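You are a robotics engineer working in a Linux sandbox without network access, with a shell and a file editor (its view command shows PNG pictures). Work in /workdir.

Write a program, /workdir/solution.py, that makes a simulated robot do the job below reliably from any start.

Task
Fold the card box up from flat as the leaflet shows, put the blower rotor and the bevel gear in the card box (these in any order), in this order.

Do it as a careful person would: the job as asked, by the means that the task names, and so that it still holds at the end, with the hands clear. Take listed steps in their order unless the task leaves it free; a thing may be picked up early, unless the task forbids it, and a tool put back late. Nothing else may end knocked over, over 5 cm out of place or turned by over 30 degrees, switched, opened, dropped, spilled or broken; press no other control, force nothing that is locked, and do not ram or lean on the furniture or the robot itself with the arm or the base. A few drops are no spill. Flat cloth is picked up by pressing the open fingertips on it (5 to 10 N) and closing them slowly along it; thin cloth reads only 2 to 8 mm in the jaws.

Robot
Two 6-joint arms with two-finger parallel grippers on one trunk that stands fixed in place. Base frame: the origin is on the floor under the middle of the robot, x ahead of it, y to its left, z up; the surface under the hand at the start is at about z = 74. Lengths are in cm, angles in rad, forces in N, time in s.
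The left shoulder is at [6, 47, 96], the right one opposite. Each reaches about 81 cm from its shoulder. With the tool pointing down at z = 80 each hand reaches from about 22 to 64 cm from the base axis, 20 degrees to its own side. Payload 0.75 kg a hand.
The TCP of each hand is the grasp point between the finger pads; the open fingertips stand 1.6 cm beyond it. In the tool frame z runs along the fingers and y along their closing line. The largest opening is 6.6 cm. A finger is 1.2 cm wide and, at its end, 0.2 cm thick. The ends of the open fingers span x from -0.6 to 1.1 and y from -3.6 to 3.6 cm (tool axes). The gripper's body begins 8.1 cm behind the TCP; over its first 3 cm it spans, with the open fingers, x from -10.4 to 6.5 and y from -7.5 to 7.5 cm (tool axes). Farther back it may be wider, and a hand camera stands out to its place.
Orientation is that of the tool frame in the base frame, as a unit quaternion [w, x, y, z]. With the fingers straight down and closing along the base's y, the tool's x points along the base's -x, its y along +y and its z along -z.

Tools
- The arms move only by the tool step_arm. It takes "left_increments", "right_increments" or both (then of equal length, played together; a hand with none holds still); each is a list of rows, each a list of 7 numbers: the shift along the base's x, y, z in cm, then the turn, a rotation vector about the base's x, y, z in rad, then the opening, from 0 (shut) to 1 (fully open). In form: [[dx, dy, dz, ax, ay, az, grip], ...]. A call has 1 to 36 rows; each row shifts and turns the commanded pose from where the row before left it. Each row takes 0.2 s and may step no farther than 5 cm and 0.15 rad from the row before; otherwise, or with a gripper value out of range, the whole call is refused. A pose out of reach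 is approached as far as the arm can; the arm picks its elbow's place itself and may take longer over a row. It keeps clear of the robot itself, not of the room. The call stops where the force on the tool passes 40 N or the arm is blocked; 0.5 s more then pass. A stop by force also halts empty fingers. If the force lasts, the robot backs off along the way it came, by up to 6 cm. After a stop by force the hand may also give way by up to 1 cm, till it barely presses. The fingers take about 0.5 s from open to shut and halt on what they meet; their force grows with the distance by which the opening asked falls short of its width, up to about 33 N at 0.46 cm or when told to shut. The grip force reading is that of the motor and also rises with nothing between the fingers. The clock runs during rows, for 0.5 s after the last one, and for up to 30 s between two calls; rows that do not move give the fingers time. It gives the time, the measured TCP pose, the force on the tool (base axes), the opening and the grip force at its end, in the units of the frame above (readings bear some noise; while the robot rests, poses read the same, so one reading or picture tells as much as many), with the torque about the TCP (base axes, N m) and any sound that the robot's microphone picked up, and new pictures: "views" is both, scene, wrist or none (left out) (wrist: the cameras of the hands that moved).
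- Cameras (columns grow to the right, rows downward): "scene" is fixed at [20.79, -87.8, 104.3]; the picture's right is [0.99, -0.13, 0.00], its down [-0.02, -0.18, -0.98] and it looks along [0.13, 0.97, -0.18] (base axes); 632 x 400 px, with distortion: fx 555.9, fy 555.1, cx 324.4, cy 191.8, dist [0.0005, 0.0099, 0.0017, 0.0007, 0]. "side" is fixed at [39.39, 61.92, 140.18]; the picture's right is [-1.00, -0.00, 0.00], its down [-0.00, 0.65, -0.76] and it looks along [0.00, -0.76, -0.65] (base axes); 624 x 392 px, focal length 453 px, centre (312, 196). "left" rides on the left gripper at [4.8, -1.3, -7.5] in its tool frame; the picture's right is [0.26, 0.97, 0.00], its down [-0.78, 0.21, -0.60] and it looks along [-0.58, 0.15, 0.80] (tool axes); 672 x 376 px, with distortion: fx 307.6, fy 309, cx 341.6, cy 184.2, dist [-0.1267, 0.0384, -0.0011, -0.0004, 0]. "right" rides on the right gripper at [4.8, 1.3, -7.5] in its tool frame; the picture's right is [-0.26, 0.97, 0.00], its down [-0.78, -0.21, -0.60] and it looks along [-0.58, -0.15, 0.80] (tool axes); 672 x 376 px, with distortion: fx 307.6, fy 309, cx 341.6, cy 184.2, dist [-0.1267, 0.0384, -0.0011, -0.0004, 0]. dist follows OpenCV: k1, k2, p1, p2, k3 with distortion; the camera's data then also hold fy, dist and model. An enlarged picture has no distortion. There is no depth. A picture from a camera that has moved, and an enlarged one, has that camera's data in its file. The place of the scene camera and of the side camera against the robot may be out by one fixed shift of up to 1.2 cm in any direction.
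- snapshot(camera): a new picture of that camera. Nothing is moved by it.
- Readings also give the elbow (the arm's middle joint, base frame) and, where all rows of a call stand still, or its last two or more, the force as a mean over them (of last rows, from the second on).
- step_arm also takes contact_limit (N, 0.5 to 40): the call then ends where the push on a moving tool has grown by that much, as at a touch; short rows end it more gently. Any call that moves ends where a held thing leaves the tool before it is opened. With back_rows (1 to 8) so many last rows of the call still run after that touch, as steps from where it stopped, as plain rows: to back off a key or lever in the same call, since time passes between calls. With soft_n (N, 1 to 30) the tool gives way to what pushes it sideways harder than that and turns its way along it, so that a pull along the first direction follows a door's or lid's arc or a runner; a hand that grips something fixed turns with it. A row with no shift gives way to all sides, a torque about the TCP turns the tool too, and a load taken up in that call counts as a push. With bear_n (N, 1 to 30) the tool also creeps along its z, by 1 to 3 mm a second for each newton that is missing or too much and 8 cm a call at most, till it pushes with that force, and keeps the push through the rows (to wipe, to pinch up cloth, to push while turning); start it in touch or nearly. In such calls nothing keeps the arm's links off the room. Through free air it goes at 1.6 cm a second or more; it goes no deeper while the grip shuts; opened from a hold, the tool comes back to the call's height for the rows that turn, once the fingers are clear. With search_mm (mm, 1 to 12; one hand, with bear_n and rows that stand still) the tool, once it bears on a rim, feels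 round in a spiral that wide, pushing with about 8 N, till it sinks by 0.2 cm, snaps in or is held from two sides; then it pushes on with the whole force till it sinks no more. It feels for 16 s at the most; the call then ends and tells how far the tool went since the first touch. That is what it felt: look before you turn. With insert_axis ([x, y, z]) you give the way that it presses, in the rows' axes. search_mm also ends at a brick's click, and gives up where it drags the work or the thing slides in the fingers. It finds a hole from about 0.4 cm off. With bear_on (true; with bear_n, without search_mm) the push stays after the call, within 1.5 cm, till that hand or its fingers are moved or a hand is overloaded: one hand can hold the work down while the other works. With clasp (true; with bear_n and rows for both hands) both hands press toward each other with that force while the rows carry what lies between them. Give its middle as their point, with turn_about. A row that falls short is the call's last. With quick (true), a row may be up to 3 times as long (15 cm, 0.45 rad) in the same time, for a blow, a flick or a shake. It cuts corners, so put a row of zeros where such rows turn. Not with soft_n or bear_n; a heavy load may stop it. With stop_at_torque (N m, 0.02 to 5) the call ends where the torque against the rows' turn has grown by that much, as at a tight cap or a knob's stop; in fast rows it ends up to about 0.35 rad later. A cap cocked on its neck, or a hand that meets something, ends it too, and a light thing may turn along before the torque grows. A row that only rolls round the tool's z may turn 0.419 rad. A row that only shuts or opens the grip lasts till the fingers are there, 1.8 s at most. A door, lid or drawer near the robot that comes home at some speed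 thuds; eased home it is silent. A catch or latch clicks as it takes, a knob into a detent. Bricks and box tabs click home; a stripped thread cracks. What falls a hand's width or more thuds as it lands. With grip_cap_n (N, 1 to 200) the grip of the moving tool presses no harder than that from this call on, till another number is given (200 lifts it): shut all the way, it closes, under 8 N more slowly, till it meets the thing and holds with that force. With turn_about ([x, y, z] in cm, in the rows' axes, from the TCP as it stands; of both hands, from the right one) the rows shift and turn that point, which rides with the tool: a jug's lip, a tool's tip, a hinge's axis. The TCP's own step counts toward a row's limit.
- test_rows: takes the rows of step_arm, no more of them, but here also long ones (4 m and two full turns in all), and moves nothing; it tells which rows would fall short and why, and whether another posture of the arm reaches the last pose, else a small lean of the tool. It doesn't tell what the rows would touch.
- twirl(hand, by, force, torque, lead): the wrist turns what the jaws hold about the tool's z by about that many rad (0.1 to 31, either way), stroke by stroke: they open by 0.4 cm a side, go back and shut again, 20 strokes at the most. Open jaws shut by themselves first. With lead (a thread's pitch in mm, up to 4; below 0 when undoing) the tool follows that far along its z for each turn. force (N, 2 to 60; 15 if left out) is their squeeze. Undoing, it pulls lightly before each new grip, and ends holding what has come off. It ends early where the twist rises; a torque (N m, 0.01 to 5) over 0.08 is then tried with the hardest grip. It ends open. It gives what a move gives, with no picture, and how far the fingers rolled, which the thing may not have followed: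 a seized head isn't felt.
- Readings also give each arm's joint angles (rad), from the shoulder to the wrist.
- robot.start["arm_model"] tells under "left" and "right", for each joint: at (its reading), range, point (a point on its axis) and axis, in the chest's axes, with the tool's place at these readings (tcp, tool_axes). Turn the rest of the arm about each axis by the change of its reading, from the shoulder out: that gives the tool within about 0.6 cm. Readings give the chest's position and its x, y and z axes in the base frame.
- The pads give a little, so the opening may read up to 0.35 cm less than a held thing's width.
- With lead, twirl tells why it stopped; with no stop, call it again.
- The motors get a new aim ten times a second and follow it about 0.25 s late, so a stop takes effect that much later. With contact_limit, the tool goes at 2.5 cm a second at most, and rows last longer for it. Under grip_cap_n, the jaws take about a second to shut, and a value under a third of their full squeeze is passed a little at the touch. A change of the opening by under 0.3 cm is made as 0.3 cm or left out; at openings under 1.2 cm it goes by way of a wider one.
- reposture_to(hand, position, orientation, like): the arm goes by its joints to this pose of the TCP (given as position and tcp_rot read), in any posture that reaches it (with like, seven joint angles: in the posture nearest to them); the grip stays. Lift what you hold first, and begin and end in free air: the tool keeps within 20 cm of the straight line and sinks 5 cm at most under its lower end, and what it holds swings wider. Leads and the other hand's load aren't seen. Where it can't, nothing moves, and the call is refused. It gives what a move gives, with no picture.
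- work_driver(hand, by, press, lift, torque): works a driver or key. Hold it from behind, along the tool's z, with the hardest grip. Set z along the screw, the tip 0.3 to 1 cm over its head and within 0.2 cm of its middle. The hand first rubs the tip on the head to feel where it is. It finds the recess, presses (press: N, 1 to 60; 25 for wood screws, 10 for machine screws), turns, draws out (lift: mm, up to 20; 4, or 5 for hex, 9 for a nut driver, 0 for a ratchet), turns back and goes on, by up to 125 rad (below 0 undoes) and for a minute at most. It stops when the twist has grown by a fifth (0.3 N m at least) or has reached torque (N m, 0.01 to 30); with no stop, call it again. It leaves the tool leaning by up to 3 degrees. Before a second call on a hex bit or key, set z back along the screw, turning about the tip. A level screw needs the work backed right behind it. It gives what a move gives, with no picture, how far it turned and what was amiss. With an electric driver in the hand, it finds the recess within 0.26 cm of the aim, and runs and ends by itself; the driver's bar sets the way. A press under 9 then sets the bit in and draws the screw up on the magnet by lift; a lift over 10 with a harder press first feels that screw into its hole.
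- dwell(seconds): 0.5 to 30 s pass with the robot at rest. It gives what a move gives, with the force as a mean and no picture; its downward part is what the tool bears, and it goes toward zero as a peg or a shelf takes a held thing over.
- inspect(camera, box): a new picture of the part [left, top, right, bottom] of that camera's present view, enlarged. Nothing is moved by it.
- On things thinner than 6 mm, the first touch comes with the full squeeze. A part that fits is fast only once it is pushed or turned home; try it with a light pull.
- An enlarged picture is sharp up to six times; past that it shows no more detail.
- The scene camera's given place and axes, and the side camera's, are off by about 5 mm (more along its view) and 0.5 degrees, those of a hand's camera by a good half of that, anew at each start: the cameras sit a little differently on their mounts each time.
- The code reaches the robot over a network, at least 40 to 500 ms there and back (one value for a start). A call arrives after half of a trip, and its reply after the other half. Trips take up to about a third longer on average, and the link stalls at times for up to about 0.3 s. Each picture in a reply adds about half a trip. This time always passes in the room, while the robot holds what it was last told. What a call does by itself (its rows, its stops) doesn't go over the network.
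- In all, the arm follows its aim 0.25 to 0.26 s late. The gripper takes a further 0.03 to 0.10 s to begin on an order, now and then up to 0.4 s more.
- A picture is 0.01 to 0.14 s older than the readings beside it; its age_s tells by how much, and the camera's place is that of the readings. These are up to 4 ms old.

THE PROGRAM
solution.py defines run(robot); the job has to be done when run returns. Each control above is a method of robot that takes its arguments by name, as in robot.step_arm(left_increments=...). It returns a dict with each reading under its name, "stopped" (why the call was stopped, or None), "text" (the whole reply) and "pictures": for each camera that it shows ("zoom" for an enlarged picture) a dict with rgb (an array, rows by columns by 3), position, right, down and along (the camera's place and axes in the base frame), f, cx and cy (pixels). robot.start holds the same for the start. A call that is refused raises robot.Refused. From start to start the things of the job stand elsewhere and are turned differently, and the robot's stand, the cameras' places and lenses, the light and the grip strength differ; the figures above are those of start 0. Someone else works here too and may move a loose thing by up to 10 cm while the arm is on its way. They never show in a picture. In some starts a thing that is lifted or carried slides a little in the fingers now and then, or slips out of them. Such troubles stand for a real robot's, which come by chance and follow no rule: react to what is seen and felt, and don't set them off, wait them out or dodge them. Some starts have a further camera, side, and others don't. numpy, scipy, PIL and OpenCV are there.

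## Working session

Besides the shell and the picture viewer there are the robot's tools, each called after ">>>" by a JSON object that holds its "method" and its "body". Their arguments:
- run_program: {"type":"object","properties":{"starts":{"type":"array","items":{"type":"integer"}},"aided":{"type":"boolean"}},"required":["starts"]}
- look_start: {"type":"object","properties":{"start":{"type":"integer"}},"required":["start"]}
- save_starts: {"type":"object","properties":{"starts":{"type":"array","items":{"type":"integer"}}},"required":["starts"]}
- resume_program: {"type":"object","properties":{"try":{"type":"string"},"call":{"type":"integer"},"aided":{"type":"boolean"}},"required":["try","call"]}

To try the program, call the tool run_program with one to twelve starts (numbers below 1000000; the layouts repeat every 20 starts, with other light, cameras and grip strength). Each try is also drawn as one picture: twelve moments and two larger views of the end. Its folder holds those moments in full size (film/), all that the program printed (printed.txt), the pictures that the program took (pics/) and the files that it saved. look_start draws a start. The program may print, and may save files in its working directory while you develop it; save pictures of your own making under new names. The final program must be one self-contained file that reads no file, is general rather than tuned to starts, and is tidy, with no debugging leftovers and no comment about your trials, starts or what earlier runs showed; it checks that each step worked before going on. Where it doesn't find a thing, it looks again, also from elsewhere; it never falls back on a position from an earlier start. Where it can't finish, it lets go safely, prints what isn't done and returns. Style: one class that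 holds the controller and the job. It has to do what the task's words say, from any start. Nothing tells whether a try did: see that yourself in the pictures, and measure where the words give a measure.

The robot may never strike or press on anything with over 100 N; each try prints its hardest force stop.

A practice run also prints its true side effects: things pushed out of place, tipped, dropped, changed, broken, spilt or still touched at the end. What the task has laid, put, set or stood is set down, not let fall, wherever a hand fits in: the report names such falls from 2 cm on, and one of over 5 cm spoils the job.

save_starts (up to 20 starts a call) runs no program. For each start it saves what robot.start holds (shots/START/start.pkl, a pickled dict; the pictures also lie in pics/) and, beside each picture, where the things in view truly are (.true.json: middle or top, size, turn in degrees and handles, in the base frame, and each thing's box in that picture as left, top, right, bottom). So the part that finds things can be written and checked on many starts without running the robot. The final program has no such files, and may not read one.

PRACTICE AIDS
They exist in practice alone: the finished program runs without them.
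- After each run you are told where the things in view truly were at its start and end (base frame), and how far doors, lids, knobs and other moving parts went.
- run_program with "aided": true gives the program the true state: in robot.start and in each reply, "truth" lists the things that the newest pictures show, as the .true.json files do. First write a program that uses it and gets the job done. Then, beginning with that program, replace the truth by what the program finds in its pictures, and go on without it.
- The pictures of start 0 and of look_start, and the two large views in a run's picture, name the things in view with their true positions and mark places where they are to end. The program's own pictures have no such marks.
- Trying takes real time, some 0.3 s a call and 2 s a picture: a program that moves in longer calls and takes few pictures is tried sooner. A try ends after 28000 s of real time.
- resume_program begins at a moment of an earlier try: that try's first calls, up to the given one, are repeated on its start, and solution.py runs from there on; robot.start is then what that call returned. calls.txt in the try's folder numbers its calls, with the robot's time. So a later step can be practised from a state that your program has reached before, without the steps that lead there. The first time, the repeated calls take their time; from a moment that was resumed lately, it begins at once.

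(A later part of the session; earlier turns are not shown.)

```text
start 115: the program ran to its end; ended at 574 s after 351 calls; force stops 0; side effects: none; picture: runs/102_start115/film.png
truly, at the start (base frame, cm): card box middle [29.7, 26.9, 74.1], turned -93.0 degrees; blower rotor middle [27.6, -15.2, 75.7], turned -64.0 degrees; card box inside top [30.0, 26.8, 74.3], turned -93.0 degrees; bevel gear middle [34.8, -11.7, 75.6], turned -64.0 degrees; card box right inner wall middle [28.4, 6.0, 74.1], turned to 0.0 degrees (shut 90.0, open 0.0); order tray middle [31.2, -13.5, 74.6], turned -64.0 degrees; card box right wall top middle [28.6, 9.4, 74.1], turned to 0.0 degrees (shut 90.0, open 0.0); card box left back ear middle [40.1, 39.7, 74.1], turned to 0.0 degrees (shut 90.0, open 0.0); card box right outer wall middle [28.8, 12.9, 74.1], turned to 0.0 degrees (shut 90.0, open 0.0); card box left outer wall middle [30.5, 40.8, 74.1], turned to 0.0 degrees (shut 90.0, open 0.0); card box left wall top middle [30.7, 44.3, 74.1], turned to 0.0 degrees (shut 90.0, open 0.0); card box back wall middle [39.5, 26.3, 74.1], turned to 0.0 degrees (shut 90.0, open 0.0); card box right back ear middle [38.5, 12.8, 74.1], turned to 0.0 degrees (shut 90.0, open 0.0); card box left inner wall middle [30.9, 47.7, 74.1], turned to 0.0 degrees (shut 90.0, open 0.0); card box right front ear middle [19.2, 14.0, 74.1], turned to 0.0 degrees (shut 90.0, open 0.0); card box left front ear middle [20.8, 40.9, 74.1], turned to 0.0 degrees (shut 90.0, open 0.0)
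truly, at the end (base frame, cm): card box middle [33.1, 9.5, 74.1], turned -90.0 degrees; blower rotor middle [32.9, 10.8, 75.6], turned -156.0 degrees; card box inside top [33.5, 9.5, 74.3], turned -90.0 degrees; bevel gear middle [32.9, 5.6, 75.5], turned -63.0 degrees; card box left wall top middle [33.0, 20.0, 80.5], turned to 87.4 degrees (shut 90.0, open 0.0); card box left outer wall middle [33.0, 20.4, 77.3], turned to 89.5 degrees (shut 90.0, open 0.0); card box left front ear middle [29.2, 20.0, 77.3], turned to 89.6 degrees (shut 90.0, open 0.0); card box left inner wall middle [33.0, 19.7, 77.4], turned to 91.9 degrees (shut 90.0, open 0.0); card box left back ear middle [36.8, 20.1, 77.3], turned to 89.6 degrees (shut 90.0, open 0.0); order tray middle [30.5, -13.7, 74.6], turned -63.0 degrees; card box front wall middle [26.3, 9.5, 77.3], turned to 87.3 degrees (shut 90.0, open 0.0); card box back wall middle [39.9, 9.6, 77.3], turned to 87.6 degrees (shut 90.0, open 0.0); card box right wall top middle [33.2, -1.0, 80.5], turned to 86.8 degrees (shut 90.0, open 0.0); card box right outer wall middle [33.2, -1.3, 77.3], turned to 89.5 degrees (shut 90.0, open 0.0); folded teal t-shirt middle [57.2, -25.0, 79.2], turned -90.0 degrees; card box right front ear middle [29.4, -1.0, 77.3], turned to 89.6 degrees (shut 90.0, open 0.0)
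truly, parts that move: card box right inner wall turns from 90 (shut) to 0 (open) degrees: 0 at the start, 0 to 108.7 on the way, 92.6 at the end; card box right wall top turns from 90 (shut) to 0 (open) degrees: 0 at the start, 0 to 99.8 on the way, 86.8 at the end; card box left back ear turns from 90 (shut) to 0 (open) degrees: 0 at the start, -17.8 to 149.2 on the way, 89.6 at the end; card box right outer wall turns from 90 (shut) to 0 (open) degrees: 0 at the start, 0 to 90.4 on the way, 89.5 at the end; card box left outer wall turns from 90 (shut) to 0 (open) degrees: 0 at the start, -0.1 to 90.4 on the way, 89.5 at the end; card box left wall top turns from 90 (shut) to 0 (open) degrees: 0 at the start, 0 to 98.8 on the way, 87.4 at the end; card box back wall turns from 90 (shut) to 0 (open) degrees: 0 at the start, 0 to 142.8 on the way, 87.6 at the end; card box right back ear turns from 90 (shut) to 0 (open) degrees: 0 at the start, -17.8 to 150 on the way, 89.6 at the end
The box is folded and both parts are in it.

start 116: the program ran to its end; ended at 667 s after 335 calls; force stops 0; side effects: none; picture: runs/102_start116/film.png
truly, at the start (base frame, cm): card box middle [32.5, 16.1, 74.1], turned -82.0 degrees; blower rotor middle [33.3, -22.5, 75.7], turned 11.0 degrees; card box inside top [32.9, 16.1, 74.3], turned -82.0 degrees; bevel gear middle [31.7, -14.7, 75.6], turned 11.0 degrees; card box back wall middle [42.2, 17.5, 74.1], turned to 0.0 degrees (shut 90.0, open 0.0); card box left outer wall middle [30.4, 29.9, 74.1], turned to 0.0 degrees (shut 90.0, open 0.0); card box left back ear middle [40.0, 30.8, 74.1], turned to 0.0 degrees (shut 90.0, open 0.0); card box left wall top middle [29.9, 33.4, 74.1],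 turned to 0.0 degrees (shut 90.0, open 0.0); card box front wall middle [22.7, 14.6, 74.1], turned to 0.0 degrees (shut 90.0, open 0.0); card box left front ear middle [20.9, 28.0, 74.1], turned to 0.0 degrees (shut 90.0, open 0.0); card box left inner wall middle [29.4, 36.8, 74.1], turned to 0.0 degrees (shut 90.0, open 0.0); card box right back ear middle [44.0, 4.2, 74.1], turned to 0.0 degrees (shut 90.0, open 0.0); card box right outer wall middle [34.5, 2.2, 74.1], turned to 0.0 degrees (shut 90.0, open 0.0); card box right inner wall middle [35.5, -4.6, 74.1], turned to 0.0 degrees (shut 90.0, open 0.0); card box right front ear middle [24.9, 1.3, 74.1], turned to 0.0 degrees (shut 90.0, open 0.0); order tray middle [32.5, -18.6, 74.6], turned 11.0 degrees
truly, at the end (base frame, cm): card box middle [32.0, 6.0, 74.1], turned -90.0 degrees; blower rotor middle [32.1, 7.8, 75.6], turned 12.0 degrees; card box inside top [32.4, 6.0, 74.3], turned -90.0 degrees; bevel gear middle [32.1, 2.3, 75.5], turned 10.0 degrees; card box left wall top middle [31.9, 16.5, 80.5], turned to 87.2 degrees (shut 90.0, open 0.0); card box left outer wall middle [31.9, 16.9, 77.3], turned to 89.5 degrees (shut 90.0, open 0.0); card box left front ear middle [28.0, 16.5, 77.3], turned to 89.6 degrees (shut 90.0, open 0.0); card box left inner wall middle [31.9, 16.1, 77.4], turned to 92.1 degrees (shut 90.0, open 0.0); card box left back ear middle [35.6, 16.5, 77.3], turned to 89.6 degrees (shut 90.0, open 0.0); order tray middle [34.1, -18.3, 74.6], turned 12.0 degrees; card box right wall top middle [32.0, -4.5, 80.5], turned to 87.5 degrees (shut 90.0, open 0.0); card box front wall middle [25.1, 6.0, 77.3], turned to 87.0 degrees (shut 90.0, open 0.0); card box right outer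 wall middle [32.0, -4.8, 77.3], turned to 89.5 degrees (shut 90.0, open 0.0); card box right front ear middle [28.2, -4.5, 77.3], turned to 89.6 degrees (shut 90.0, open 0.0); card box right inner wall middle [32.0, -4.1, 77.4], turned to 91.8 degrees (shut 90.0, open 0.0); card box back wall middle [38.7, 6.1, 77.3], turned to 88.5 degrees (shut 90.0, open 0.0)
truly, parts that move: card box back wall turns from 90 (shut) to 0 (open) degrees: 0 at the start, 0 to 145.4 on the way, 88.5 at the end; card box left outer wall turns from 90 (shut) to 0 (open) degrees: 0 at the start, 0 to 90.4 on the way, 89.5 at the end; card box left back ear turns from 90 (shut) to 0 (open) degrees: 0 at the start, -24.9 to 148.1 on the way, 89.6 at the end; card box left wall top turns from 90 (shut) to 0 (open) degrees: 0 at the start, 0 to 98.6 on the way, 87.2 at the end; card box front wall turns from 90 (shut) to 0 (open) degrees: 0 at the start, 0 to 147 on the way, 87 at the end; card box left front ear turns from 90 (shut) to 0 (open) degrees: 0 at the start, -27.9 to 143.9 on the way, 89.6 at the end; card box left inner wall turns from 90 (shut) to 0 (open) degrees: 0 at the start, 0 to 104.8 on the way, 92.1 at the end; card box right back ear turns from 90 (shut) to 0 (open) degrees: 0 at the start, -24.9 to 160.2 on the way, 89.6 at the end
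The box is folded and both parts are in it.

start 117: the program ran to its end; ended at 574 s after 353 calls; force stops 0; side effects: none; picture: runs/102_start117/film.png
truly, at the start (base frame, cm): card box middle [42.1, -2.4, 74.1], turned -83.0 degrees; blower rotor middle [34.5, -32.3, 75.7], turned 45.0 degrees; card box inside top [42.5, -2.3, 74.3], turned -83.0 degrees; bevel gear middle [28.9, -26.6, 75.6], turned 45.0 degrees; folded teal t-shirt middle [57.2, -45.0, 79.2], turned -90.0 degrees; card box left front ear middle [30.7, 9.7, 74.1], turned to 0.0 degrees (shut 90.0, open 0.0); card box front wall middle [32.3, -3.6, 74.1], turned to 0.0 degrees (shut 90.0, open 0.0); card box left outer wall middle [40.2, 11.5, 74.1], turned to 0.0 degrees (shut 90.0, open 0.0); folded teal t-shirt middle [58.3, -45.1, 77.1], turned -89.0 degrees; card box left wall top middle [39.8, 15.0, 74.1], turned to 0.0 degrees (shut 90.0, open 0.0); folded teal t-shirt middle [57.4, -44.8, 75.0], turned -91.0 degrees; card box right inner wall middle [44.8, -23.1, 74.1], turned to 0.0 degrees (shut 90.0, open 0.0); card box left inner wall middle [39.3, 18.4, 74.1], turned to 0.0 degrees (shut 90.0, open 0.0); order tray middle [31.7, -29.4, 74.6], turned 45.0 degrees; card box left back ear middle [49.9, 12.3, 74.1], turned to 0.0 degrees (shut 90.0, open 0.0); card box right wall top middle [44.4, -19.7, 74.1], turned to 0.0 degrees (shut 90.0, open 0.0)
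truly, at the end (base frame, cm): card box middle [33.5, 6.0, 74.1], turned -92.0 degrees; blower rotor middle [33.5, 8.5, 75.6], turned 41.0 degrees; card box inside top [33.9, 6.0, 74.3], turned -92.0 degrees; bevel gear middle [33.0, 2.6, 75.5], turned -49.0 degrees; card box left wall top middle [33.9, 16.5, 80.5], turned to 86.4 degrees (shut 90.0, open 0.0); card box left front ear middle [30.0, 16.7, 77.4], turned to 89.6 degrees (shut 90.0, open 0.0); card box left outer wall middle [33.9, 16.8, 77.3], turned to 89.5 degrees (shut 90.0, open 0.0); card box left inner wall middle [33.9, 16.1, 77.4], turned to 92.9 degrees (shut 90.0, open 0.0); order tray middle [31.9, -29.2, 74.6], turned 45.0 degrees; card box left back ear middle [37.6, 16.4, 77.2], turned to 89.6 degrees (shut 90.0, open 0.0); card box right wall top middle [33.0, -4.5, 80.5], turned to 88.3 degrees (shut 90.0, open 0.0); card box front wall middle [26.6, 6.3, 77.3], turned to 86.2 degrees (shut 90.0, open 0.0); card box right outer wall middle [33.0, -4.8, 77.3], turned to 89.5 degrees (shut 90.0, open 0.0); card box right front ear middle [29.2, -4.3, 77.4], turned to 89.6 degrees (shut 90.0, open 0.0); card box right inner wall middle [33.0, -4.1, 77.4], turned to 91.1 degrees (shut 90.0, open 0.0); card box right back ear middle [36.8, -4.6, 77.2], turned to 89.6 degrees (shut 90.0, open 0.0)
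truly, parts that move: card box left front ear turns from 90 (shut) to 0 (open) degrees: 0 at the start, -23.5 to 149 on the way, 89.6 at the end; card box front wall turns from 90 (shut) to 0 (open) degrees: 0 at the start, 0 to 144.8 on the way, 86.2 at the end; card box left outer wall turns from 90 (shut) to 0 (open) degrees: 0 at the start, -0.1 to 90.4 on the way, 89.5 at the end; card box left wall top turns from 90 (shut) to 0 (open) degrees: 0 at the start, 0 to 100 on the way, 86.4 at the end; card box right inner wall turns from 90 (shut) to 0 (open) degrees: 0 at the start, 0 to 109.2 on the way, 91.1 at the end; card box left inner wall turns from 90 (shut) to 0 (open) degrees: 0 at the start, 0 to 105.4 on the way, 92.9 at the end; card box left back ear turns from 90 (shut) to 0 (open) degrees: 0 at the start, -22.3 to 145.3 on the way, 89.6 at the end; card box right wall top turns from 90 (shut) to 0 (open) degrees: 0 at the start, 0 to 98.3 on the way, 88.3 at the end
The box is folded and both parts are in it.

start 118: the program ran to its end; ended at 577 s after 349 calls; force stops 0; side effects: none; picture: runs/102_start118/film.png
truly, at the start (base frame, cm): card box middle [36.0, 7.2, 74.1], turned -59.0 degrees; blower rotor middle [32.6, -25.8, 75.7], turned -79.0 degrees; card box inside top [36.4, 7.4, 74.3], turned -59.0 degrees; bevel gear middle [40.5, -24.3, 75.6], turned -79.0 degrees; card box left outer wall middle [28.8, 19.2, 74.1], turned to 0.0 degrees (shut 90.0, open 0.0); order tray middle [36.5, -25.1, 74.6], turned -79.0 degrees; card box back wall middle [44.4, 12.3, 74.1], turned to 0.0 degrees (shut 90.0, open 0.0); card box front wall middle [27.6, 2.1, 74.1], turned to 0.0 degrees (shut 90.0, open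 0.0); card box left wall top middle [27.0, 22.2, 74.1], turned to 0.0 degrees (shut 90.0, open 0.0); card box left back ear middle [37.4, 23.7, 74.1], turned to 0.0 degrees (shut 90.0, open 0.0); card box left front ear middle [20.8, 13.8, 74.1], turned to 0.0 degrees (shut 90.0, open 0.0); card box left inner wall middle [25.2, 25.1, 74.1], turned to 0.0 degrees (shut 90.0, open 0.0); card box right front ear middle [34.7, -9.3, 74.1], turned to 0.0 degrees (shut 90.0, open 0.0); card box right outer wall middle [43.2, -4.8, 74.1], turned to 0.0 degrees (shut 90.0, open 0.0); card box right back ear middle [51.3, 0.6, 74.1], turned to 0.0 degrees (shut 90.0, open 0.0); folded teal t-shirt middle [52.2, -40.0, 79.2], turned -90.0 degrees
truly, at the end (base frame, cm): card box middle [32.5, 6.0, 74.1], turned -90.0 degrees; blower rotor middle [32.4, 7.8, 75.6], turned -74.0 degrees; card box inside top [32.9, 6.0, 74.3], turned -90.0 degrees; bevel gear middle [32.3, 2.4, 75.5], turned -84.0 degrees; card box left wall top middle [32.4, 16.6, 80.5], turned to 89.8 degrees (shut 90.0, open 0.0); card box left outer wall middle [32.4, 16.9, 77.3], turned to 89.5 degrees (shut 90.0, open 0.0); card box left front ear middle [28.6, 16.5, 77.3], turned to 89.6 degrees (shut 90.0, open 0.0); card box left inner wall middle [32.4, 16.2, 77.3], turned to 89.5 degrees (shut 90.0, open 0.0); card box left back ear middle [36.2, 16.6, 77.2], turned to 89.6 degrees (shut 90.0, open 0.0); order tray middle [38.0, -25.1, 74.6], turned -78.0 degrees; card box right wall top middle [32.6, -4.5, 80.5], turned to 89.2 degrees (shut 90.0, open 0.0); card box right outer wall middle [32.6, -4.8, 77.3], turned to 89.5 degrees (shut 90.0, open 0.0); card box right front ear middle [28.7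, -4.5, 77.3], turned to 89.6 degrees (shut 90.0, open 0.0); card box front wall middle [25.7, 6.0, 77.3], turned to 86.8 degrees (shut 90.0, open 0.0); card box right inner wall middle [32.6, -4.1, 77.4], turned to 90.2 degrees (shut 90.0, open 0.0); card box right back ear middle [36.3, -4.4, 77.2], turned to 89.6 degrees (shut 90.0, open 0.0)
truly, parts that move: card box left outer wall turns from 90 (shut) to 0 (open) degrees: 0 at the start, -0.2 to 90.4 on the way, 89.5 at the end; card box back wall turns from 90 (shut) to 0 (open) degrees: 0 at the start, 0 to 142.2 on the way, 88.7 at the end; card box front wall turns from 90 (shut) to 0 (open) degrees: 0 at the start, 0 to 146.9 on the way, 86.8 at the end; card box left wall top turns from 90 (shut) to 0 (open) degrees: 0 at the start, 0 to 98.6 on the way, 89.8 at the end; card box left back ear turns from 90 (shut) to 0 (open) degrees: 0 at the start, -16 to 147.2 on the way, 89.6 at the end; card box left front ear turns from 90 (shut) to 0 (open) degrees: 0 at the start, -27.9 to 144.7 on the way, 89.6 at the end; card box left inner wall turns from 90 (shut) to 0 (open) degrees: 0 at the start, 0 to 105.4 on the way, 89.5 at the end; card box right front ear turns from 90 (shut) to 0 (open) degrees: 0 at the start, -27.9 to 146.5 on the way, 89.6 at the end
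The box is folded and both parts are in it.

start 119: the program ran to its end; ended at 650 s after 360 calls; force stops 0; side effects: none; picture: runs/102_start119/film.png
truly, at the start (base frame, cm): card box middle [37.6, 17.2, 74.1], turned -67.0 degrees; blower rotor middle [35.7, -15.0, 75.7], turned -92.0 degrees; card box inside top [38.0, 17.4, 74.3], turned -67.0 degrees; bevel gear middle [43.7, -15.3, 75.6], turned -92.0 degrees; card box back wall middle [46.6, 21.0, 74.1], turned to 0.0 degrees (shut 90.0, open 0.0); card box left back ear middle [41.3, 33.4, 74.1], turned to 0.0 degrees (shut 90.0, open 0.0); order tray middle [39.7, -15.2, 74.6], turned -92.0 degrees; card box right front ear middle [33.9, 1.0, 74.1], turned to 0.0 degrees (shut 90.0, open 0.0); card box left outer wall middle [32.1, 30.1, 74.1], turned to 0.0 degrees (shut 90.0, open 0.0); card box right back ear middle [51.8, 8.6, 74.1], turned to 0.0 degrees (shut 90.0, open 0.0); card box right inner wall middle [45.7, -2.1, 74.1], turned to 0.0 degrees (shut 90.0, open 0.0); card box left wall top middle [30.8, 33.3, 74.1], turned to 0.0 degrees (shut 90.0, open 0.0); card box front wall middle [28.6, 13.4, 74.1], turned to 0.0 degrees (shut 90.0, open 0.0); card box right outer wall middle [43.0, 4.3, 74.1], turned to 0.0 degrees (shut 90.0, open 0.0); card box right wall top middle [44.4, 1.1, 74.1], turned to 0.0 degrees (shut 90.0, open 0.0); card box left inner wall middle [29.5, 36.5, 74.1], turned to 0.0 degrees (shut 90.0, open 0.0)
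truly, at the end (base frame, cm): card box middle [31.6, 6.9, 74.1], turned -89.0 degrees; blower rotor middle [31.8, 8.6, 75.6], turned -101.0 degrees; card box inside top [32.0, 6.9, 74.3], turned -89.0 degrees; bevel gear middle [31.8, 3.2, 75.5], turned -90.0 degrees; card box left wall top middle [31.5, 17.4, 80.4], turned to 94.7 degrees (shut 90.0, open 0.0); card box left outer wall middle [31.5, 17.8, 77.3], turned to 89.6 degrees (shut 90.0, open 0.0); card box left inner wall middle [31.5, 17.0, 77.3], turned to 84.7 degrees (shut 90.0, open 0.0); card box left front ear middle [27.7, 17.4, 77.3], turned to 89.6 degrees (shut 90.0, open 0.0); card box left back ear middle [35.3, 17.5, 77.3], turned to 89.6 degrees (shut 90.0, open 0.0); card box right wall top middle [31.7, -3.6, 80.5], turned to 86.2 degrees (shut 90.0, open 0.0); order tray middle [41.5, -15.0, 74.6], turned -92.0 degrees; card box front wall middle [24.8, 6.8, 77.3], turned to 87.2 degrees (shut 90.0, open 0.0); card box back wall middle [38.4, 7.0, 77.3], turned to 88.2 degrees (shut 90.0, open 0.0); card box right outer wall middle [31.7, -4.0, 77.3], turned to 89.6 degrees (shut 90.0, open 0.0); card box right front ear middle [27.9, -3.7, 77.3], turned to 89.6 degrees (shut 90.0, open 0.0); card box right inner wall middle [31.7, -3.2, 77.4], turned to 93.1 degrees (shut 90.0, open 0.0)
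truly, parts that move: card box back wall turns from 90 (shut) to 0 (open) degrees: 0 at the start, 0 to 142.5 on the way, 88.2 at the end; card box left back ear turns from 90 (shut) to 0 (open) degrees: 0 at the start, -16.9 to 151.6 on the way, 89.6 at the end; card box right front ear turns from 90 (shut) to 0 (open) degrees: 0 at the start, -27.9 to 150 on the way, 89.6 at the end; card box left outer wall turns from 90 (shut) to 0 (open) degrees: 0 at the start, -0.1 to 90.4 on the way, 89.6 at the end; card box right back ear turns from 90 (shut) to 0 (open) degrees: 0 at the start, -16.9 to 163.7 on the way, 89.6 at the end; card box right inner wall turns from 90 (shut) to 0 (open) degrees: 0 at the start, 0 to 109.5 on the way, 93.1 at the end; card box left wall top turns from 90 (shut) to 0 (open) degrees: 0 at the start, 0 to 99.8 on the way, 94.7 at the end; card box front wall turns from 90 (shut) to 0 (open) degrees: 0 at the start, 0 to 146.6 on the way, 87.2 at the end
The box is folded and both parts are in it.

start 120: the program ran to its end; ended at 768 s after 411 calls; force stops 0; side effects: none; picture: runs/102_start120/film.png
truly, at the start (base frame, cm): card box middle [35.4, 0.5, 74.1], turned -54.0 degrees; blower rotor middle [32.0, -25.2, 75.7], turned -102.0 degrees; card box inside top [35.7, 0.7, 74.3], turned -54.0 degrees; bevel gear middle [39.9, -26.9, 75.6], turned -102.0 degrees; order tray middle [35.9, -26.0, 74.6], turned -102.0 degrees; folded teal t-shirt middle [57.2, -40.0, 79.2], turned -90.0 degrees; folded teal t-shirt middle [58.3, -40.1, 77.1], turned -89.0 degrees; card box right inner wall middle [47.7, -16.4, 74.1], turned to 0.0 degrees (shut 90.0, open 0.0); folded teal t-shirt middle [57.4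, -39.8, 75.0], turned -91.0 degrees; card box right front ear middle [35.5, -16.1, 74.1], turned to 0.0 degrees (shut 90.0, open 0.0); card box right wall top middle [45.7, -13.6, 74.1], turned to 0.0 degrees (shut 90.0, open 0.0); card box right outer wall middle [43.7, -10.8, 74.1], turned to 0.0 degrees (shut 90.0, open 0.0); card box left outer wall middle [27.1, 11.8, 74.1], turned to 0.0 degrees (shut 90.0, open 0.0); card box left front ear middle [19.6, 5.7, 74.1], turned to 0.0 degrees (shut 90.0, open 0.0); card box left wall top middle [25.0, 14.6, 74.1], turned to 0.0 degrees (shut 90.0, open 0.0); card box front wall middle [27.5, -5.3, 74.1], turned to 0.0 degrees (shut 90.0, open 0.0)
truly, at the end (base frame, cm): card box middle [32.8, 6.3, 74.1], turned -92.0 degrees; blower rotor middle [32.3, 7.9, 75.6], turned -104.0 degrees; card box inside top [33.2, 6.3, 74.3], turned -92.0 degrees; bevel gear middle [32.2, 2.4, 75.5], turned -96.0 degrees; card box left wall top middle [33.1, 16.8, 80.5], turned to 87.0 degrees (shut 90.0, open 0.0); card box left front ear middle [29.2, 16.9, 77.3], turned to 89.6 degrees (shut 90.0, open 0.0); card box left outer wall middle [33.1, 17.1, 77.3], turned to 89.5 degrees (shut 90.0, open 0.0); card box left inner wall middle [33.0, 16.4, 77.4], turned to 92.3 degrees (shut 90.0, open 0.0); card box left back ear middle [36.8, 16.7, 77.3], turned to 89.6 degrees (shut 90.0, open 0.0); order tray middle [34.1, -25.9, 74.6], turned -103.0 degrees; card box right wall top middle [32.5, -4.2, 80.5], turned to 90.1 degrees (shut 90.0, open 0.0); card box front wall middle [26.0, 6.5, 77.3], turned to 87.0 degrees (shut 90.0, open 0.0); card box right outer wall middle [32.5, -4.6, 77.3], turned to 89.5 degrees (shut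 90.0, open 0.0); card box right front ear middle [28.7, -4.1, 77.3], turned to 89.6 degrees (shut 90.0, open 0.0); card box right inner wall middle [32.5, -3.9, 77.3], turned to 89.2 degrees (shut 90.0, open 0.0); card box back wall middle [39.5, 6.1, 77.3], turned to 87.9 degrees (shut 90.0, open 0.0)
truly, parts that move: card box right inner wall turns from 90 (shut) to 0 (open) degrees: 0 at the start, 0 to 110.3 on the way, 89.2 at the end; card box right front ear turns from 90 (shut) to 0 (open) degrees: 0 at the start, -27.9 to 155.6 on the way, 89.6 at the end; card box right wall top turns from 90 (shut) to 0 (open) degrees: 0 at the start, 0 to 98.6 on the way, 90.1 at the end; card box right outer wall turns from 90 (shut) to 0 (open) degrees: 0 at the start, 0 to 90.5 on the way, 89.5 at the end; card box left outer wall turns from 90 (shut) to 0 (open) degrees: 0 at the start, -0.1 to 90.4 on the way, 89.5 at the end; card box left front ear turns from 90 (shut) to 0 (open) degrees: 0 at the start, -27.9 to 148 on the way, 89.6 at the end; card box left wall top turns from 90 (shut) to 0 (open) degrees: 0 at the start, 0 to 99.3 on the way, 87 at the end; card box front wall turns from 90 (shut) to 0 (open) degrees: 0 at the start, 0 to 146.5 on the way, 87 at the end
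The box is folded and both parts are in it.

start 121: the program ran to its end; ended at 593 s after 384 calls; force stops 0; side effects: none; picture: runs/102_start121/film.png
truly, at the start (base frame, cm): card box middle [38.7, 23.0, 74.1], turned -101.0 degrees; blower rotor middle [25.9, -7.7, 75.7], turned -149.0 degrees; card box inside top [39.1, 22.9, 74.3], turned -101.0 degrees; bevel gear middle [30.0, -14.5, 75.6], turned -149.0 degrees; order tray middle [28.0, -11.1, 74.6], turned -149.0 degrees; card box right inner wall middle [34.8, 2.4, 74.1], turned to 0.0 degrees (shut 90.0, open 0.0); card box right wall top middle [35.4, 5.8, 74.1], turned to 0.0 degrees (shut 90.0, open 0.0); card box left outer wall middle [41.4, 36.7, 74.1], turned to 0.0 degrees (shut 90.0, open 0.0); card box left wall top middle [42.0, 40.2, 74.1], turned to 0.0 degrees (shut 90.0, open 0.0); card box left front ear middle [31.8, 38.1, 74.1], turned to 0.0 degrees (shut 90.0, open 0.0); card box right outer wall middle [36.1, 9.2, 74.1], turned to 0.0 degrees (shut 90.0, open 0.0); card box right front ear middle [26.7, 11.6, 74.1], turned to 0.0 degrees (shut 90.0, open 0.0); card box front wall middle [29.1, 24.8, 74.1], turned to 0.0 degrees (shut 90.0, open 0.0); card box left inner wall middle [42.7, 43.5, 74.1], turned to 0.0 degrees (shut 90.0, open 0.0); card box left back ear middle [50.8, 34.4, 74.1], turned to 0.0 degrees (shut 90.0, open 0.0); card box back wall middle [48.4, 21.1, 74.1], turned to 0.0 degrees (shut 90.0, open 0.0)
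truly, at the end (base frame, cm): card box middle [31.6, 11.8, 74.1], turned -89.0 degrees; blower rotor middle [31.8, 14.1, 75.6], turned 123.0 degrees; card box inside top [32.0, 11.8, 74.3], turned -89.0 degrees; bevel gear middle [31.9, 8.3, 75.5], turned -144.0 degrees; card box left wall top middle [31.4, 22.3, 80.5], turned to 87.9 degrees (shut 90.0, open 0.0); card box left outer wall middle [31.4, 22.6, 77.3], turned to 89.5 degrees (shut 90.0, open 0.0); card box left front ear middle [27.6, 22.2, 77.3], turned to 89.6 degrees (shut 90.0, open 0.0); card box left inner wall middle [31.4, 21.9, 77.4], turned to 91.5 degrees (shut 90.0, open 0.0); card box left back ear middle [35.2, 22.3, 77.3], turned to 89.6 degrees (shut 90.0, open 0.0); card box front wall middle [24.7, 11.7, 77.3], turned to 86.9 degrees (shut 90.0, open 0.0); card box back wall middle [38.3, 11.9, 77.3], turned to 88.0 degrees (shut 90.0, open 0.0); order tray middle [28.7, -11.8, 74.6], turned -146.0 degrees; folded teal t-shirt middle [52.2, -25.0, 79.2], turned -90.0 degrees; card box right wall top middle [31.7, 1.3, 80.5], turned to 88.2 degrees (shut 90.0, open 0.0); folded teal t-shirt middle [53.3, -25.1, 77.1], turned -89.0 degrees; card box right inner wall middle [31.7, 1.6, 77.4], turned to 91.2 degrees (shut 90.0, open 0.0)
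truly, parts that move: card box right inner wall turns from 90 (shut) to 0 (open) degrees: 0 at the start, 0 to 110.3 on the way, 91.2 at the end; card box right wall top turns from 90 (shut) to 0 (open) degrees: 0 at the start, 0 to 99.4 on the way, 88.2 at the end; card box left outer wall turns from 90 (shut) to 0 (open) degrees: 0 at the start, 0 to 90.4 on the way, 89.5 at the end; card box left wall top turns from 90 (shut) to 0 (open) degrees: 0 at the start, 0 to 98.9 on the way, 87.9 at the end; card box left front ear turns from 90 (shut) to 0 (open) degrees: 0 at the start, -34 to 143 on the way, 89.6 at the end; card box right outer wall turns from 90 (shut) to 0 (open) degrees: 0 at the start, 0 to 90.4 on the way, 89.5 at the end; card box right front ear turns from 90 (shut) to 0 (open) degrees: 0 at the start, -34 to 144.9 on the way, 89.6 at the end; card box front wall turns from 90 (shut) to 0 (open) degrees: 0 at the start, -0.1 to 148.4 on the way, 86.9 at the end
The box is folded and both parts are in it.

start 123: the program ran to its end; ended at 624 s after 350 calls; force stops 0; side effects: none; picture: runs/102_start123/film.png
truly, at the start (base frame, cm): card box middle [26.0, 19.8, 74.1], turned -66.0 degrees; blower rotor middle [25.2, -20.2, 75.7], turned -3.0 degrees; card box inside top [26.4, 19.9, 74.3], turned -66.0 degrees; bevel gear middle [25.6, -12.2, 75.6], turned -3.0 degrees; card box right inner wall middle [34.6, 0.7, 74.1], turned to 0.0 degrees (shut 90.0, open 0.0); card box right wall top middle [33.2, 3.8, 74.1], turned to 0.0 degrees (shut 90.0, open 0.0); order tray middle [25.4, -16.2, 74.6], turned -3.0 degrees; box leaflet middle [63.5, 19.4, 87.3], turned -107.0 degrees; card box right outer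 wall middle [31.7, 7.0, 74.1], turned to 0.0 degrees (shut 90.0, open 0.0); card box right front ear middle [22.7, 3.5, 74.1], turned to 0.0 degrees (shut 90.0, open 0.0); card box back wall middle [35.0, 23.8, 74.1], turned to 0.0 degrees (shut 90.0, open 0.0); card box right back ear middle [40.4, 11.4, 74.1], turned to 0.0 degrees (shut 90.0, open 0.0); card box left back ear middle [29.3, 36.0, 74.1], turned to 0.0 degrees (shut 90.0, open 0.0); folded teal t-shirt middle [52.2, -30.0, 79.2], turned -90.0 degrees; folded teal t-shirt middle [53.3, -30.1, 77.1], turned -89.0 degrees; folded teal t-shirt middle [52.5, -29.8, 75.0], turned -91.0 degrees
truly, at the end (base frame, cm): card box middle [32.1, 5.5, 74.1], turned -91.0 degrees; blower rotor middle [31.9, 7.3, 75.6], turned -95.0 degrees; card box inside top [32.5, 5.5, 74.3], turned -91.0 degrees; bevel gear middle [31.7, 2.0, 75.5], turned -90.0 degrees; card box left wall top middle [32.3, 16.0, 80.5], turned to 87.2 degrees (shut 90.0, open 0.0); card box left outer wall middle [32.3, 16.3, 77.3], turned to 89.5 degrees (shut 90.0, open 0.0); card box left inner wall middle [32.3, 15.6, 77.4], turned to 92.2 degrees (shut 90.0, open 0.0); card box left back ear middle [36.1, 15.9, 77.3], turned to 89.6 degrees (shut 90.0, open 0.0); order tray middle [25.4, -18.4, 74.6], turned -4.0 degrees; card box right wall top middle [32.0, -5.0, 80.5], turned to 89.1 degrees (shut 90.0, open 0.0); folded teal t-shirt middle [52.2, -30.0, 79.2], turned -90.0 degrees; card box right outer wall middle [32.0, -5.4, 77.3], turned to 89.5 degrees (shut 90.0, open 0.0); card box right front ear middle [28.2, -5.0, 77.3], turned to 89.6 degrees (shut 90.0, open 0.0); card box right inner wall middle [32.0, -4.7, 77.4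], turned to 90.2 degrees (shut 90.0, open 0.0); card box front wall middle [25.3, 5.6, 77.3], turned to 87.1 degrees (shut 90.0, open 0.0); card box right back ear middle [35.8, -5.1, 77.3], turned to 89.6 degrees (shut 90.0, open 0.0)
truly, parts that move: card box right inner wall turns from 90 (shut) to 0 (open) degrees: 0 at the start, -0.1 to 110.1 on the way, 90.2 at the end; card box right wall top turns from 90 (shut) to 0 (open) degrees: 0 at the start, 0 to 98.7 on the way, 89.1 at the end; card box right outer wall turns from 90 (shut) to 0 (open) degrees: 0 at the start, 0 to 90.5 on the way, 89.5 at the end; card box right front ear turns from 90 (shut) to 0 (open) degrees: 0 at the start, -28.8 to 151.9 on the way, 89.6 at the end; card box back wall turns from 90 (shut) to 0 (open) degrees: 0 at the start, 0 to 145.5 on the way, 87.6 at the end; card box right back ear turns from 90 (shut) to 0 (open) degrees: 0 at the start, -25.2 to 158.8 on the way, 89.6 at the end; card box left back ear turns from 90 (shut) to 0 (open) degrees: 0 at the start, -25.2 to 150.6 on the way, 89.6 at the end; card box left outer wall turns from 90 (shut) to 0 (open) degrees: 0 at the start, 0 to 90.4 on the way, 89.5 at the end
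The box is folded and both parts are in it.

start 126: the program ran to its end; ended at 618 s after 375 calls; force stops 0; side effects: none; picture: runs/102_start126/film.png
truly, at the start (base frame, cm): card box middle [42.0, 9.5, 74.1], turned -93.0 degrees; blower rotor middle [34.2, -25.7, 75.7], turned -148.0 degrees; card box inside top [42.4, 9.5, 74.3], turned -93.0 degrees; bevel gear middle [38.4, -32.5, 75.6], turned -148.0 degrees; card box front wall middle [32.2, 10.1, 74.1], turned to 0.0 degrees (shut 90.0, open 0.0); card box right front ear middle [31.5, -3.4, 74.1], turned to 0.0 degrees (shut 90.0, open 0.0); card box left front ear middle [33.1, 23.5, 74.1], turned to 0.0 degrees (shut 90.0, open 0.0); card box right outer wall middle [41.2, -4.5, 74.1], turned to 0.0 degrees (shut 90.0, open 0.0); card box left outer wall middle [42.8, 23.5, 74.1], turned to 0.0 degrees (shut 90.0, open 0.0); card box back wall middle [51.8, 9.0, 74.1], turned to 0.0 degrees (shut 90.0, open 0.0); card box right wall top middle [41.0, -7.9, 74.1], turned to 0.0 degrees (shut 90.0, open 0.0); card box right inner wall middle [40.8, -11.4, 74.1], turned to 0.0 degrees (shut 90.0, open 0.0); card box left wall top middle [43.0, 27.0, 74.1], turned to 0.0 degrees (shut 90.0, open 0.0); order tray middle [36.3, -29.1, 74.6], turned -148.0 degrees; card box right back ear middle [50.9, -4.5, 74.1], turned to 0.0 degrees (shut 90.0, open 0.0); card box left back ear middle [52.4, 22.4, 74.1], turned to 0.0 degrees (shut 90.0, open 0.0)
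truly, at the end (base frame, cm): card box middle [32.4, 5.3, 74.1], turned -88.0 degrees; blower rotor middle [32.5, 7.3, 75.6], turned -145.0 degrees; card box inside top [32.8, 5.3, 74.3], turned -88.0 degrees; bevel gear middle [32.7, 1.9, 75.5], turned -137.0 degrees; card box left wall top middle [32.1, 15.8, 80.5], turned to 86.5 degrees (shut 90.0, open 0.0); card box left outer wall middle [32.1, 16.2, 77.3], turned to 89.6 degrees (shut 90.0, open 0.0); card box left inner wall middle [32.1, 15.5, 77.4], turned to 92.8 degrees (shut 90.0, open 0.0); card box left front ear middle [28.3, 15.7, 77.3], turned to 89.6 degrees (shut 90.0, open 0.0); card box left back ear middle [35.8, 16.0, 77.2], turned to 89.6 degrees (shut 90.0, open 0.0); order tray middle [36.7, -29.1, 74.6], turned -148.0 degrees; card box right wall top middle [32.7, -5.2, 80.5], turned to 89.1 degrees (shut 90.0, open 0.0); card box right front ear middle [28.9, -5.3, 77.3], turned to 89.6 degrees (shut 90.0, open 0.0); card box right outer wall middle [32.7, -5.5, 77.3], turned to 89.5 degrees (shut 90.0, open 0.0); card box right inner wall middle [32.7, -4.8, 77.4], turned to 90.3 degrees (shut 90.0, open 0.0); card box right back ear middle [36.5, -5.1, 77.2], turned to 89.6 degrees (shut 90.0, open 0.0); card box front wall middle [25.6, 5.1, 77.3], turned to 87.2 degrees (shut 90.0, open 0.0)
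truly, parts that move: card box front wall turns from 90 (shut) to 0 (open) degrees: 0 at the start, 0 to 147.2 on the way, 87.2 at the end; card box right front ear turns from 90 (shut) to 0 (open) degrees: 0 at the start, -28.7 to 147.4 on the way, 89.6 at the end; card box left front ear turns from 90 (shut) to 0 (open) degrees: 0 at the start, -28.7 to 151.5 on the way, 89.6 at the end; card box right outer wall turns from 90 (shut) to 0 (open) degrees: 0 at the start, 0 to 90.4 on the way, 89.5 at the end; card box left outer wall turns from 90 (shut) to 0 (open) degrees: 0 at the start, 0 to 90.4 on the way, 89.6 at the end; card box back wall turns from 90 (shut) to 0 (open) degrees: 0 at the start, 0 to 144.9 on the way, 88.6 at the end; card box right wall top turns from 90 (shut) to 0 (open) degrees: 0 at the start, 0 to 99.2 on the way, 89.1 at the end; card box right inner wall turns from 90 (shut) to 0 (open) degrees: 0 at the start, 0 to 109.9 on the way, 90.3 at the end
The box is folded and both parts are in it.
```

View /workdir/runs/102_start113/film.png

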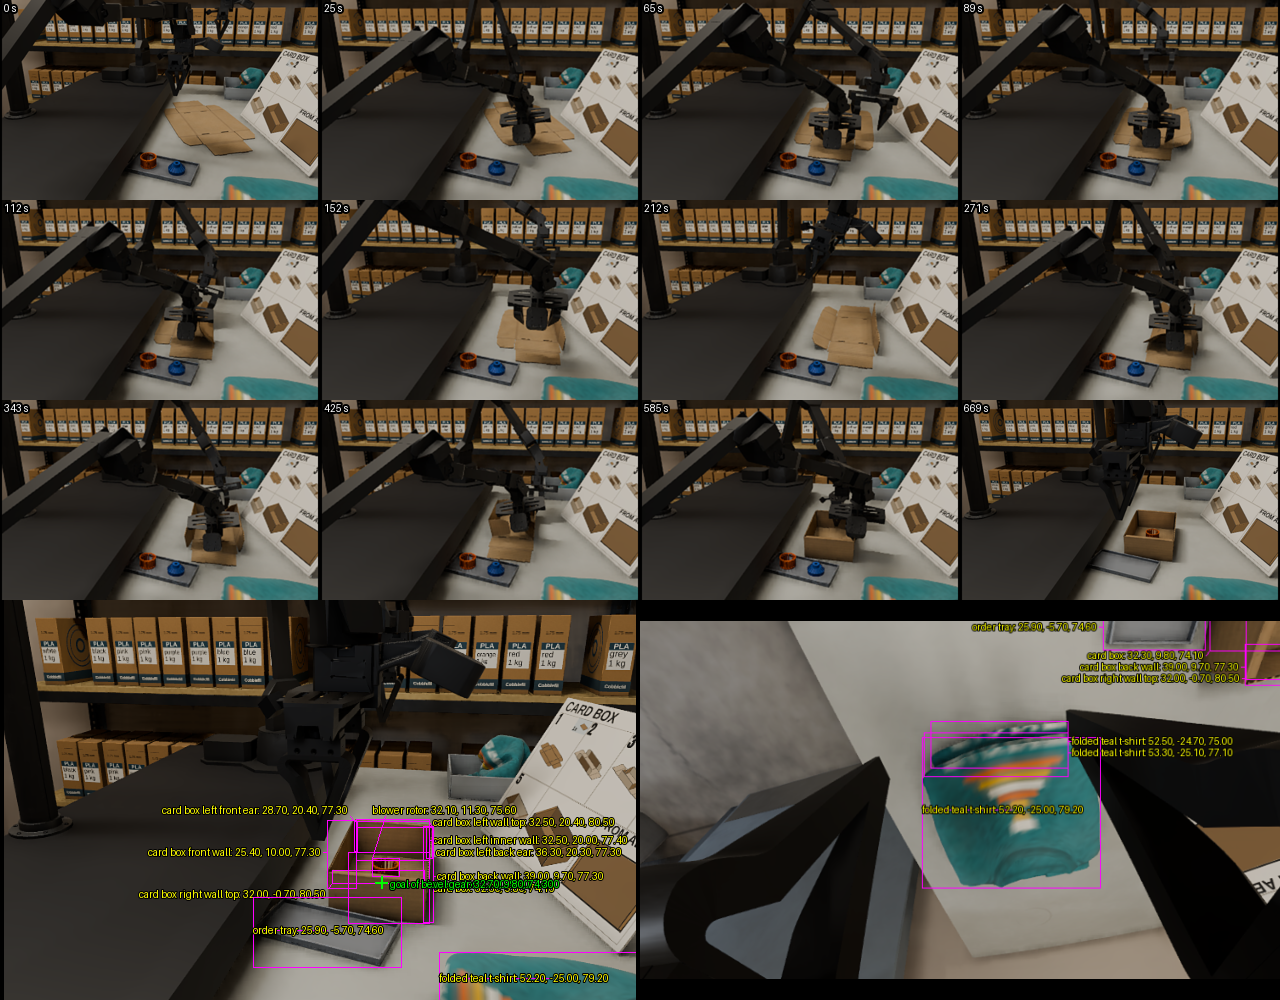

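```bash
cd /workdir; md5sum solution.py final_102.bak; ls runs/102_start113/film; grep -v "step_arm$\|snapshot$" runs/102_start113/calls.txt | head -30; ls runs/102_start113/pics | grep png | tr '\n' ' '; echo; awk '$1>=255 && $1<=325 {printf "%s:%s%s ", $1,$2,($4=="step_arm"?"":substr($4,1,4))}' runs/102_start113/calls.txt
```

```text
97f551b90274ef549af448d1bfbca6df  solution.py
97f551b90274ef549af448d1bfbca6df  final_102.bak
00_0s.png
01_25s.png
02_65s.png
03_89s.png
04_112s.png
05_152s.png
06_212s.png
07_271s.png
08_343s.png
09_425s.png
10_585s.png
11_669s.png
82 127.0 s dwell
174 271.1 s dwell
205 324.5 s dwell
217 353.5 s dwell
236 393.4 s dwell
250 425.4 s dwell
259 439.1 s dwell
275 468.0 s dwell
327 555.3 s dwell
000_left.png 000_right.png 000_scene.png 000_side.png 002_left.png 003_right.png 006_left.png 007_right.png 010_left.png 015_right.png 027_left.png 028_right.png 030_left.png 031_right.png 035_right.png 046_left.png 073_left.png 077_right.png 086_left.png 088_left.png 104_left.png 108_left.png 116_left.png 120_right.png 129_left.png 152_left.png 155_right.png 165_left.png 168_left.png 175_left.png 176_right.png 178_left.png 179_right.png 183_right.png 193_left.png 195_left.png 209_left.png 212_left.png 220_left.png 223_right.png 232_left.png 243_left.png 245_left.png 256_left.png 260_left.png 266_right.png 277_right.png 282_right.png 293_right.png 296_right.png 303_right.png 306_right.png 313_right.png 321_right.png 324_right.png 326_right.png 338_right.png 352_right.png 359_left.png 361_left.png 368_left.png 376_left.png 379_left.png 381_left.png 393_left.png 403_right.png 405_right.png 414_right.png 420_right.png 422_right.png 424_right.png 435_right.png 441_right.png 
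255:433.7 256:433.8snap 257:436.1 258:437.4 259:439.1dwel 260:440.3 261:441.2 262:443.2 263:443.5snap 264:448.1 265:448.2snap 266:449.5 267:451.0 268:452.2 269:453.7 270:455.9 271:457.4 272:457.6snap 273:460.3 274:462.4 275:468.0dwel 276:470.8 277:471.8 278:476.1 279:476.2snap 280:477.8 281:479.2 282:479.4snap 283:483.9 284:484.1snap 285:486.3 286:489.6 287:491.4 288:492.7 289:494.1 290:495.5 291:497.2 292:499.4 293:501.1 294:505.4 295:505.5snap 296:507.0 297:508.0 298:508.8 299:509.7 300:511.2 301:512.0 302:512.9 303:513.7 304:514.6 305:516.8 306:518.3 307:521.4 308:523.3 309:523.4snap 310:525.1 311:526.4 312:527.9 313:528.9 314:531.4 315:531.5snap 316:536.0 317:536.2snap 318:537.5 319:538.9 320:540.2 321:541.6 322:543.9 323:545.6 324:545.7snap 325:547.6 
```

```bash
cd /workdir && md5sum solution.py final_102.bak && wc -l solution.py && python3 lint.py 2>&1 | tail -5; grep -n "def press_top" -A48 solution.py
```

```text
97f551b90274ef549af448d1bfbca6df  solution.py
97f551b90274ef549af448d1bfbca6df  final_102.bak
1321 solution.py
undefined []
unused ['__init__', 'run', '_']
attrs never read []
self attrs undefined []
longest line 152 classes ['BoxJob']
1190:    def press_top(self, end):
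1191-        """Press firmly on top of an end wall, so that its tabs go right home."""
1192-        hand, top = hand_at(end), np.array([0, 10.35 * end, 6.7])
1193-        axes = self.tool(*self.first_reachable(hand, [top - EZ, top + 4 * EZ], [(yaw * end, 0, lean * end) for yaw in (90, 75, 60) for lean in (4, 8)]))
1194-        self.go(hand, self.world(top + 2.5 * EZ), axes, 0)
1195-        self.settle(hand, self.world(top + 0.8 * EZ), axes)
1196-        self.bear(16, hand)
1197-        while self.force(hand)[2] < FIRM and self.push[hand][2] > -30:
1198-            self.go(hand, push=self.push[hand] - 4 * EZ, rebase=False)
1199-            self.anchor(hand, EZ)
1200-        self.move(**{hand: [(None, None, None, NO_PUSH), (self.world(top + 6 * EZ), None, 1)]})
1201-
1202-    # ---- The parts ----
1203-
1204-    def part_tool(self, name):
1205-        """Tool axes for taking a part and for setting it down; they differ by a turn about the vertical only."""
1206-        spot = [*PLACES[name], 0]
1207-        _, _, lean = self.first_reachable("right", [spot, spot + 10 * EZ], [(-90, 0, -lean) for lean in range(15, 29, 4)])
1208-        place = self.local(self.parts[name]) * [1, 1, 0]
1209-        swings = (0, 30, 60, 90) if self.parts[name][0] > NEAREST + 3 else (90, 70)
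1210-        return self.tool(*self.first_reachable("right", [place, place + 9 * EZ], [(-90, 0, lean, swing) for swing in swings])), lean
1211-
1212-    def pick_part(self, name):
1213-        self.withdraw("left", 22)
1214-        axes, self.lean = self.part_tool(name)
1215-        for height, aside in ((13, 4), (7, 1), (7, 1)):
1216-            aim = self.parts[name] + 1.5 * EZ - (height - 1.5) / -axes[2, 2] * axes[:, 2] + aside * axes[:, 0]
1217-            self.travel("right", aim, axes, 1, 0 if np.linalg.norm(self.pose("right")[0] - aim) < 10 else 14)
1218-            score, place = find_part(self.hand_view("right"), name)
1219-            if score < PART_SEEN:
1220-                raise RuntimeError(f"the {name} is not where it was")
1221-            moved, self.parts[name] = np.linalg.norm(place - self.parts[name]), place
1222-            if height < 10 and moved < 1.2 and score > PART_CLEAR:
1223-                break
1224-        self.go("right", place + 4 * EZ, axes, 6.1 / OPEN)
1225-        self.settle("right", place + 3.6 * EZ, axes)
1226-        self.go("right", place + 0.1 * EZ, speed=1.2)
1227-        touch = self.pose("right")[0]
1228-        if touch[2] > TABLE + 1.25:
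1229-            raise RuntimeError(f"a finger has landed on something beside the {name}")
1230-        self.go("right", np.r_[place[:2], touch[2] + 0.2])
1231-        self.taken = name
1232-        self.move(grip_cap_n=20, right=[(None, None, 0), (), (), (), (), ()])
1233-        self.foot = self.pose("right")[0][2] - TABLE
1234-        self.go("right", place + 4 * EZ, speed=1.5)
1235-        if not self.carried():
1236-            raise RuntimeError(f"the {name} was not caught")
1237-
1238-    def place_part(self, name):
```

```bash
cd /workdir && ls runs | tail -14 && ls runs/102_start113 && cat runs/102_start113/printed.txt | tail -40
```

```text
101_start66
101_start86
102_start112
102_start113
102_start114
102_start115
102_start116
102_start117
102_start118
102_start119
102_start120
102_start121
102_start123
102_start126
calls.txt
film
film.png
pics
printed.txt
solution.py
The box is folded and both parts are in it.
```

```bash
cd /workdir && head -5 runs/102_start113/calls.txt; grep -n -i "click\|stop" runs/102_start113/calls.txt | head -30; sed -n 285,325p runs/102_start113/calls.txt | cut -c1-220
```

```text
1 2.1 s step_arm
2 2.3 s snapshot
3 2.5 s snapshot
4 5.0 s step_arm
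5 5.2 s snapshot
285 486.3 s step_arm
286 489.6 s step_arm
287 491.4 s step_arm
288 492.7 s step_arm
289 494.1 s step_arm
290 495.5 s step_arm
291 497.2 s step_arm
292 499.4 s step_arm
293 501.1 s step_arm
294 505.4 s step_arm
295 505.5 s snapshot
296 507.0 s step_arm
297 508.0 s step_arm
298 508.8 s step_arm
299 509.7 s step_arm
300 511.2 s step_arm
301 512.0 s step_arm
302 512.9 s step_arm
303 513.7 s step_arm
304 514.6 s step_arm
305 516.8 s step_arm
306 518.3 s step_arm
307 521.4 s step_arm
308 523.3 s step_arm
309 523.4 s snapshot
310 525.1 s step_arm
311 526.4 s step_arm
312 527.9 s step_arm
313 528.9 s step_arm
314 531.4 s step_arm
315 531.5 s snapshot
316 536.0 s step_arm
317 536.2 s snapshot
318 537.5 s step_arm
319 538.9 s step_arm
320 540.2 s step_arm
321 541.6 s step_arm
322 543.9 s step_arm
323 545.6 s step_arm
324 545.7 s snapshot
325 547.6 s step_arm
```

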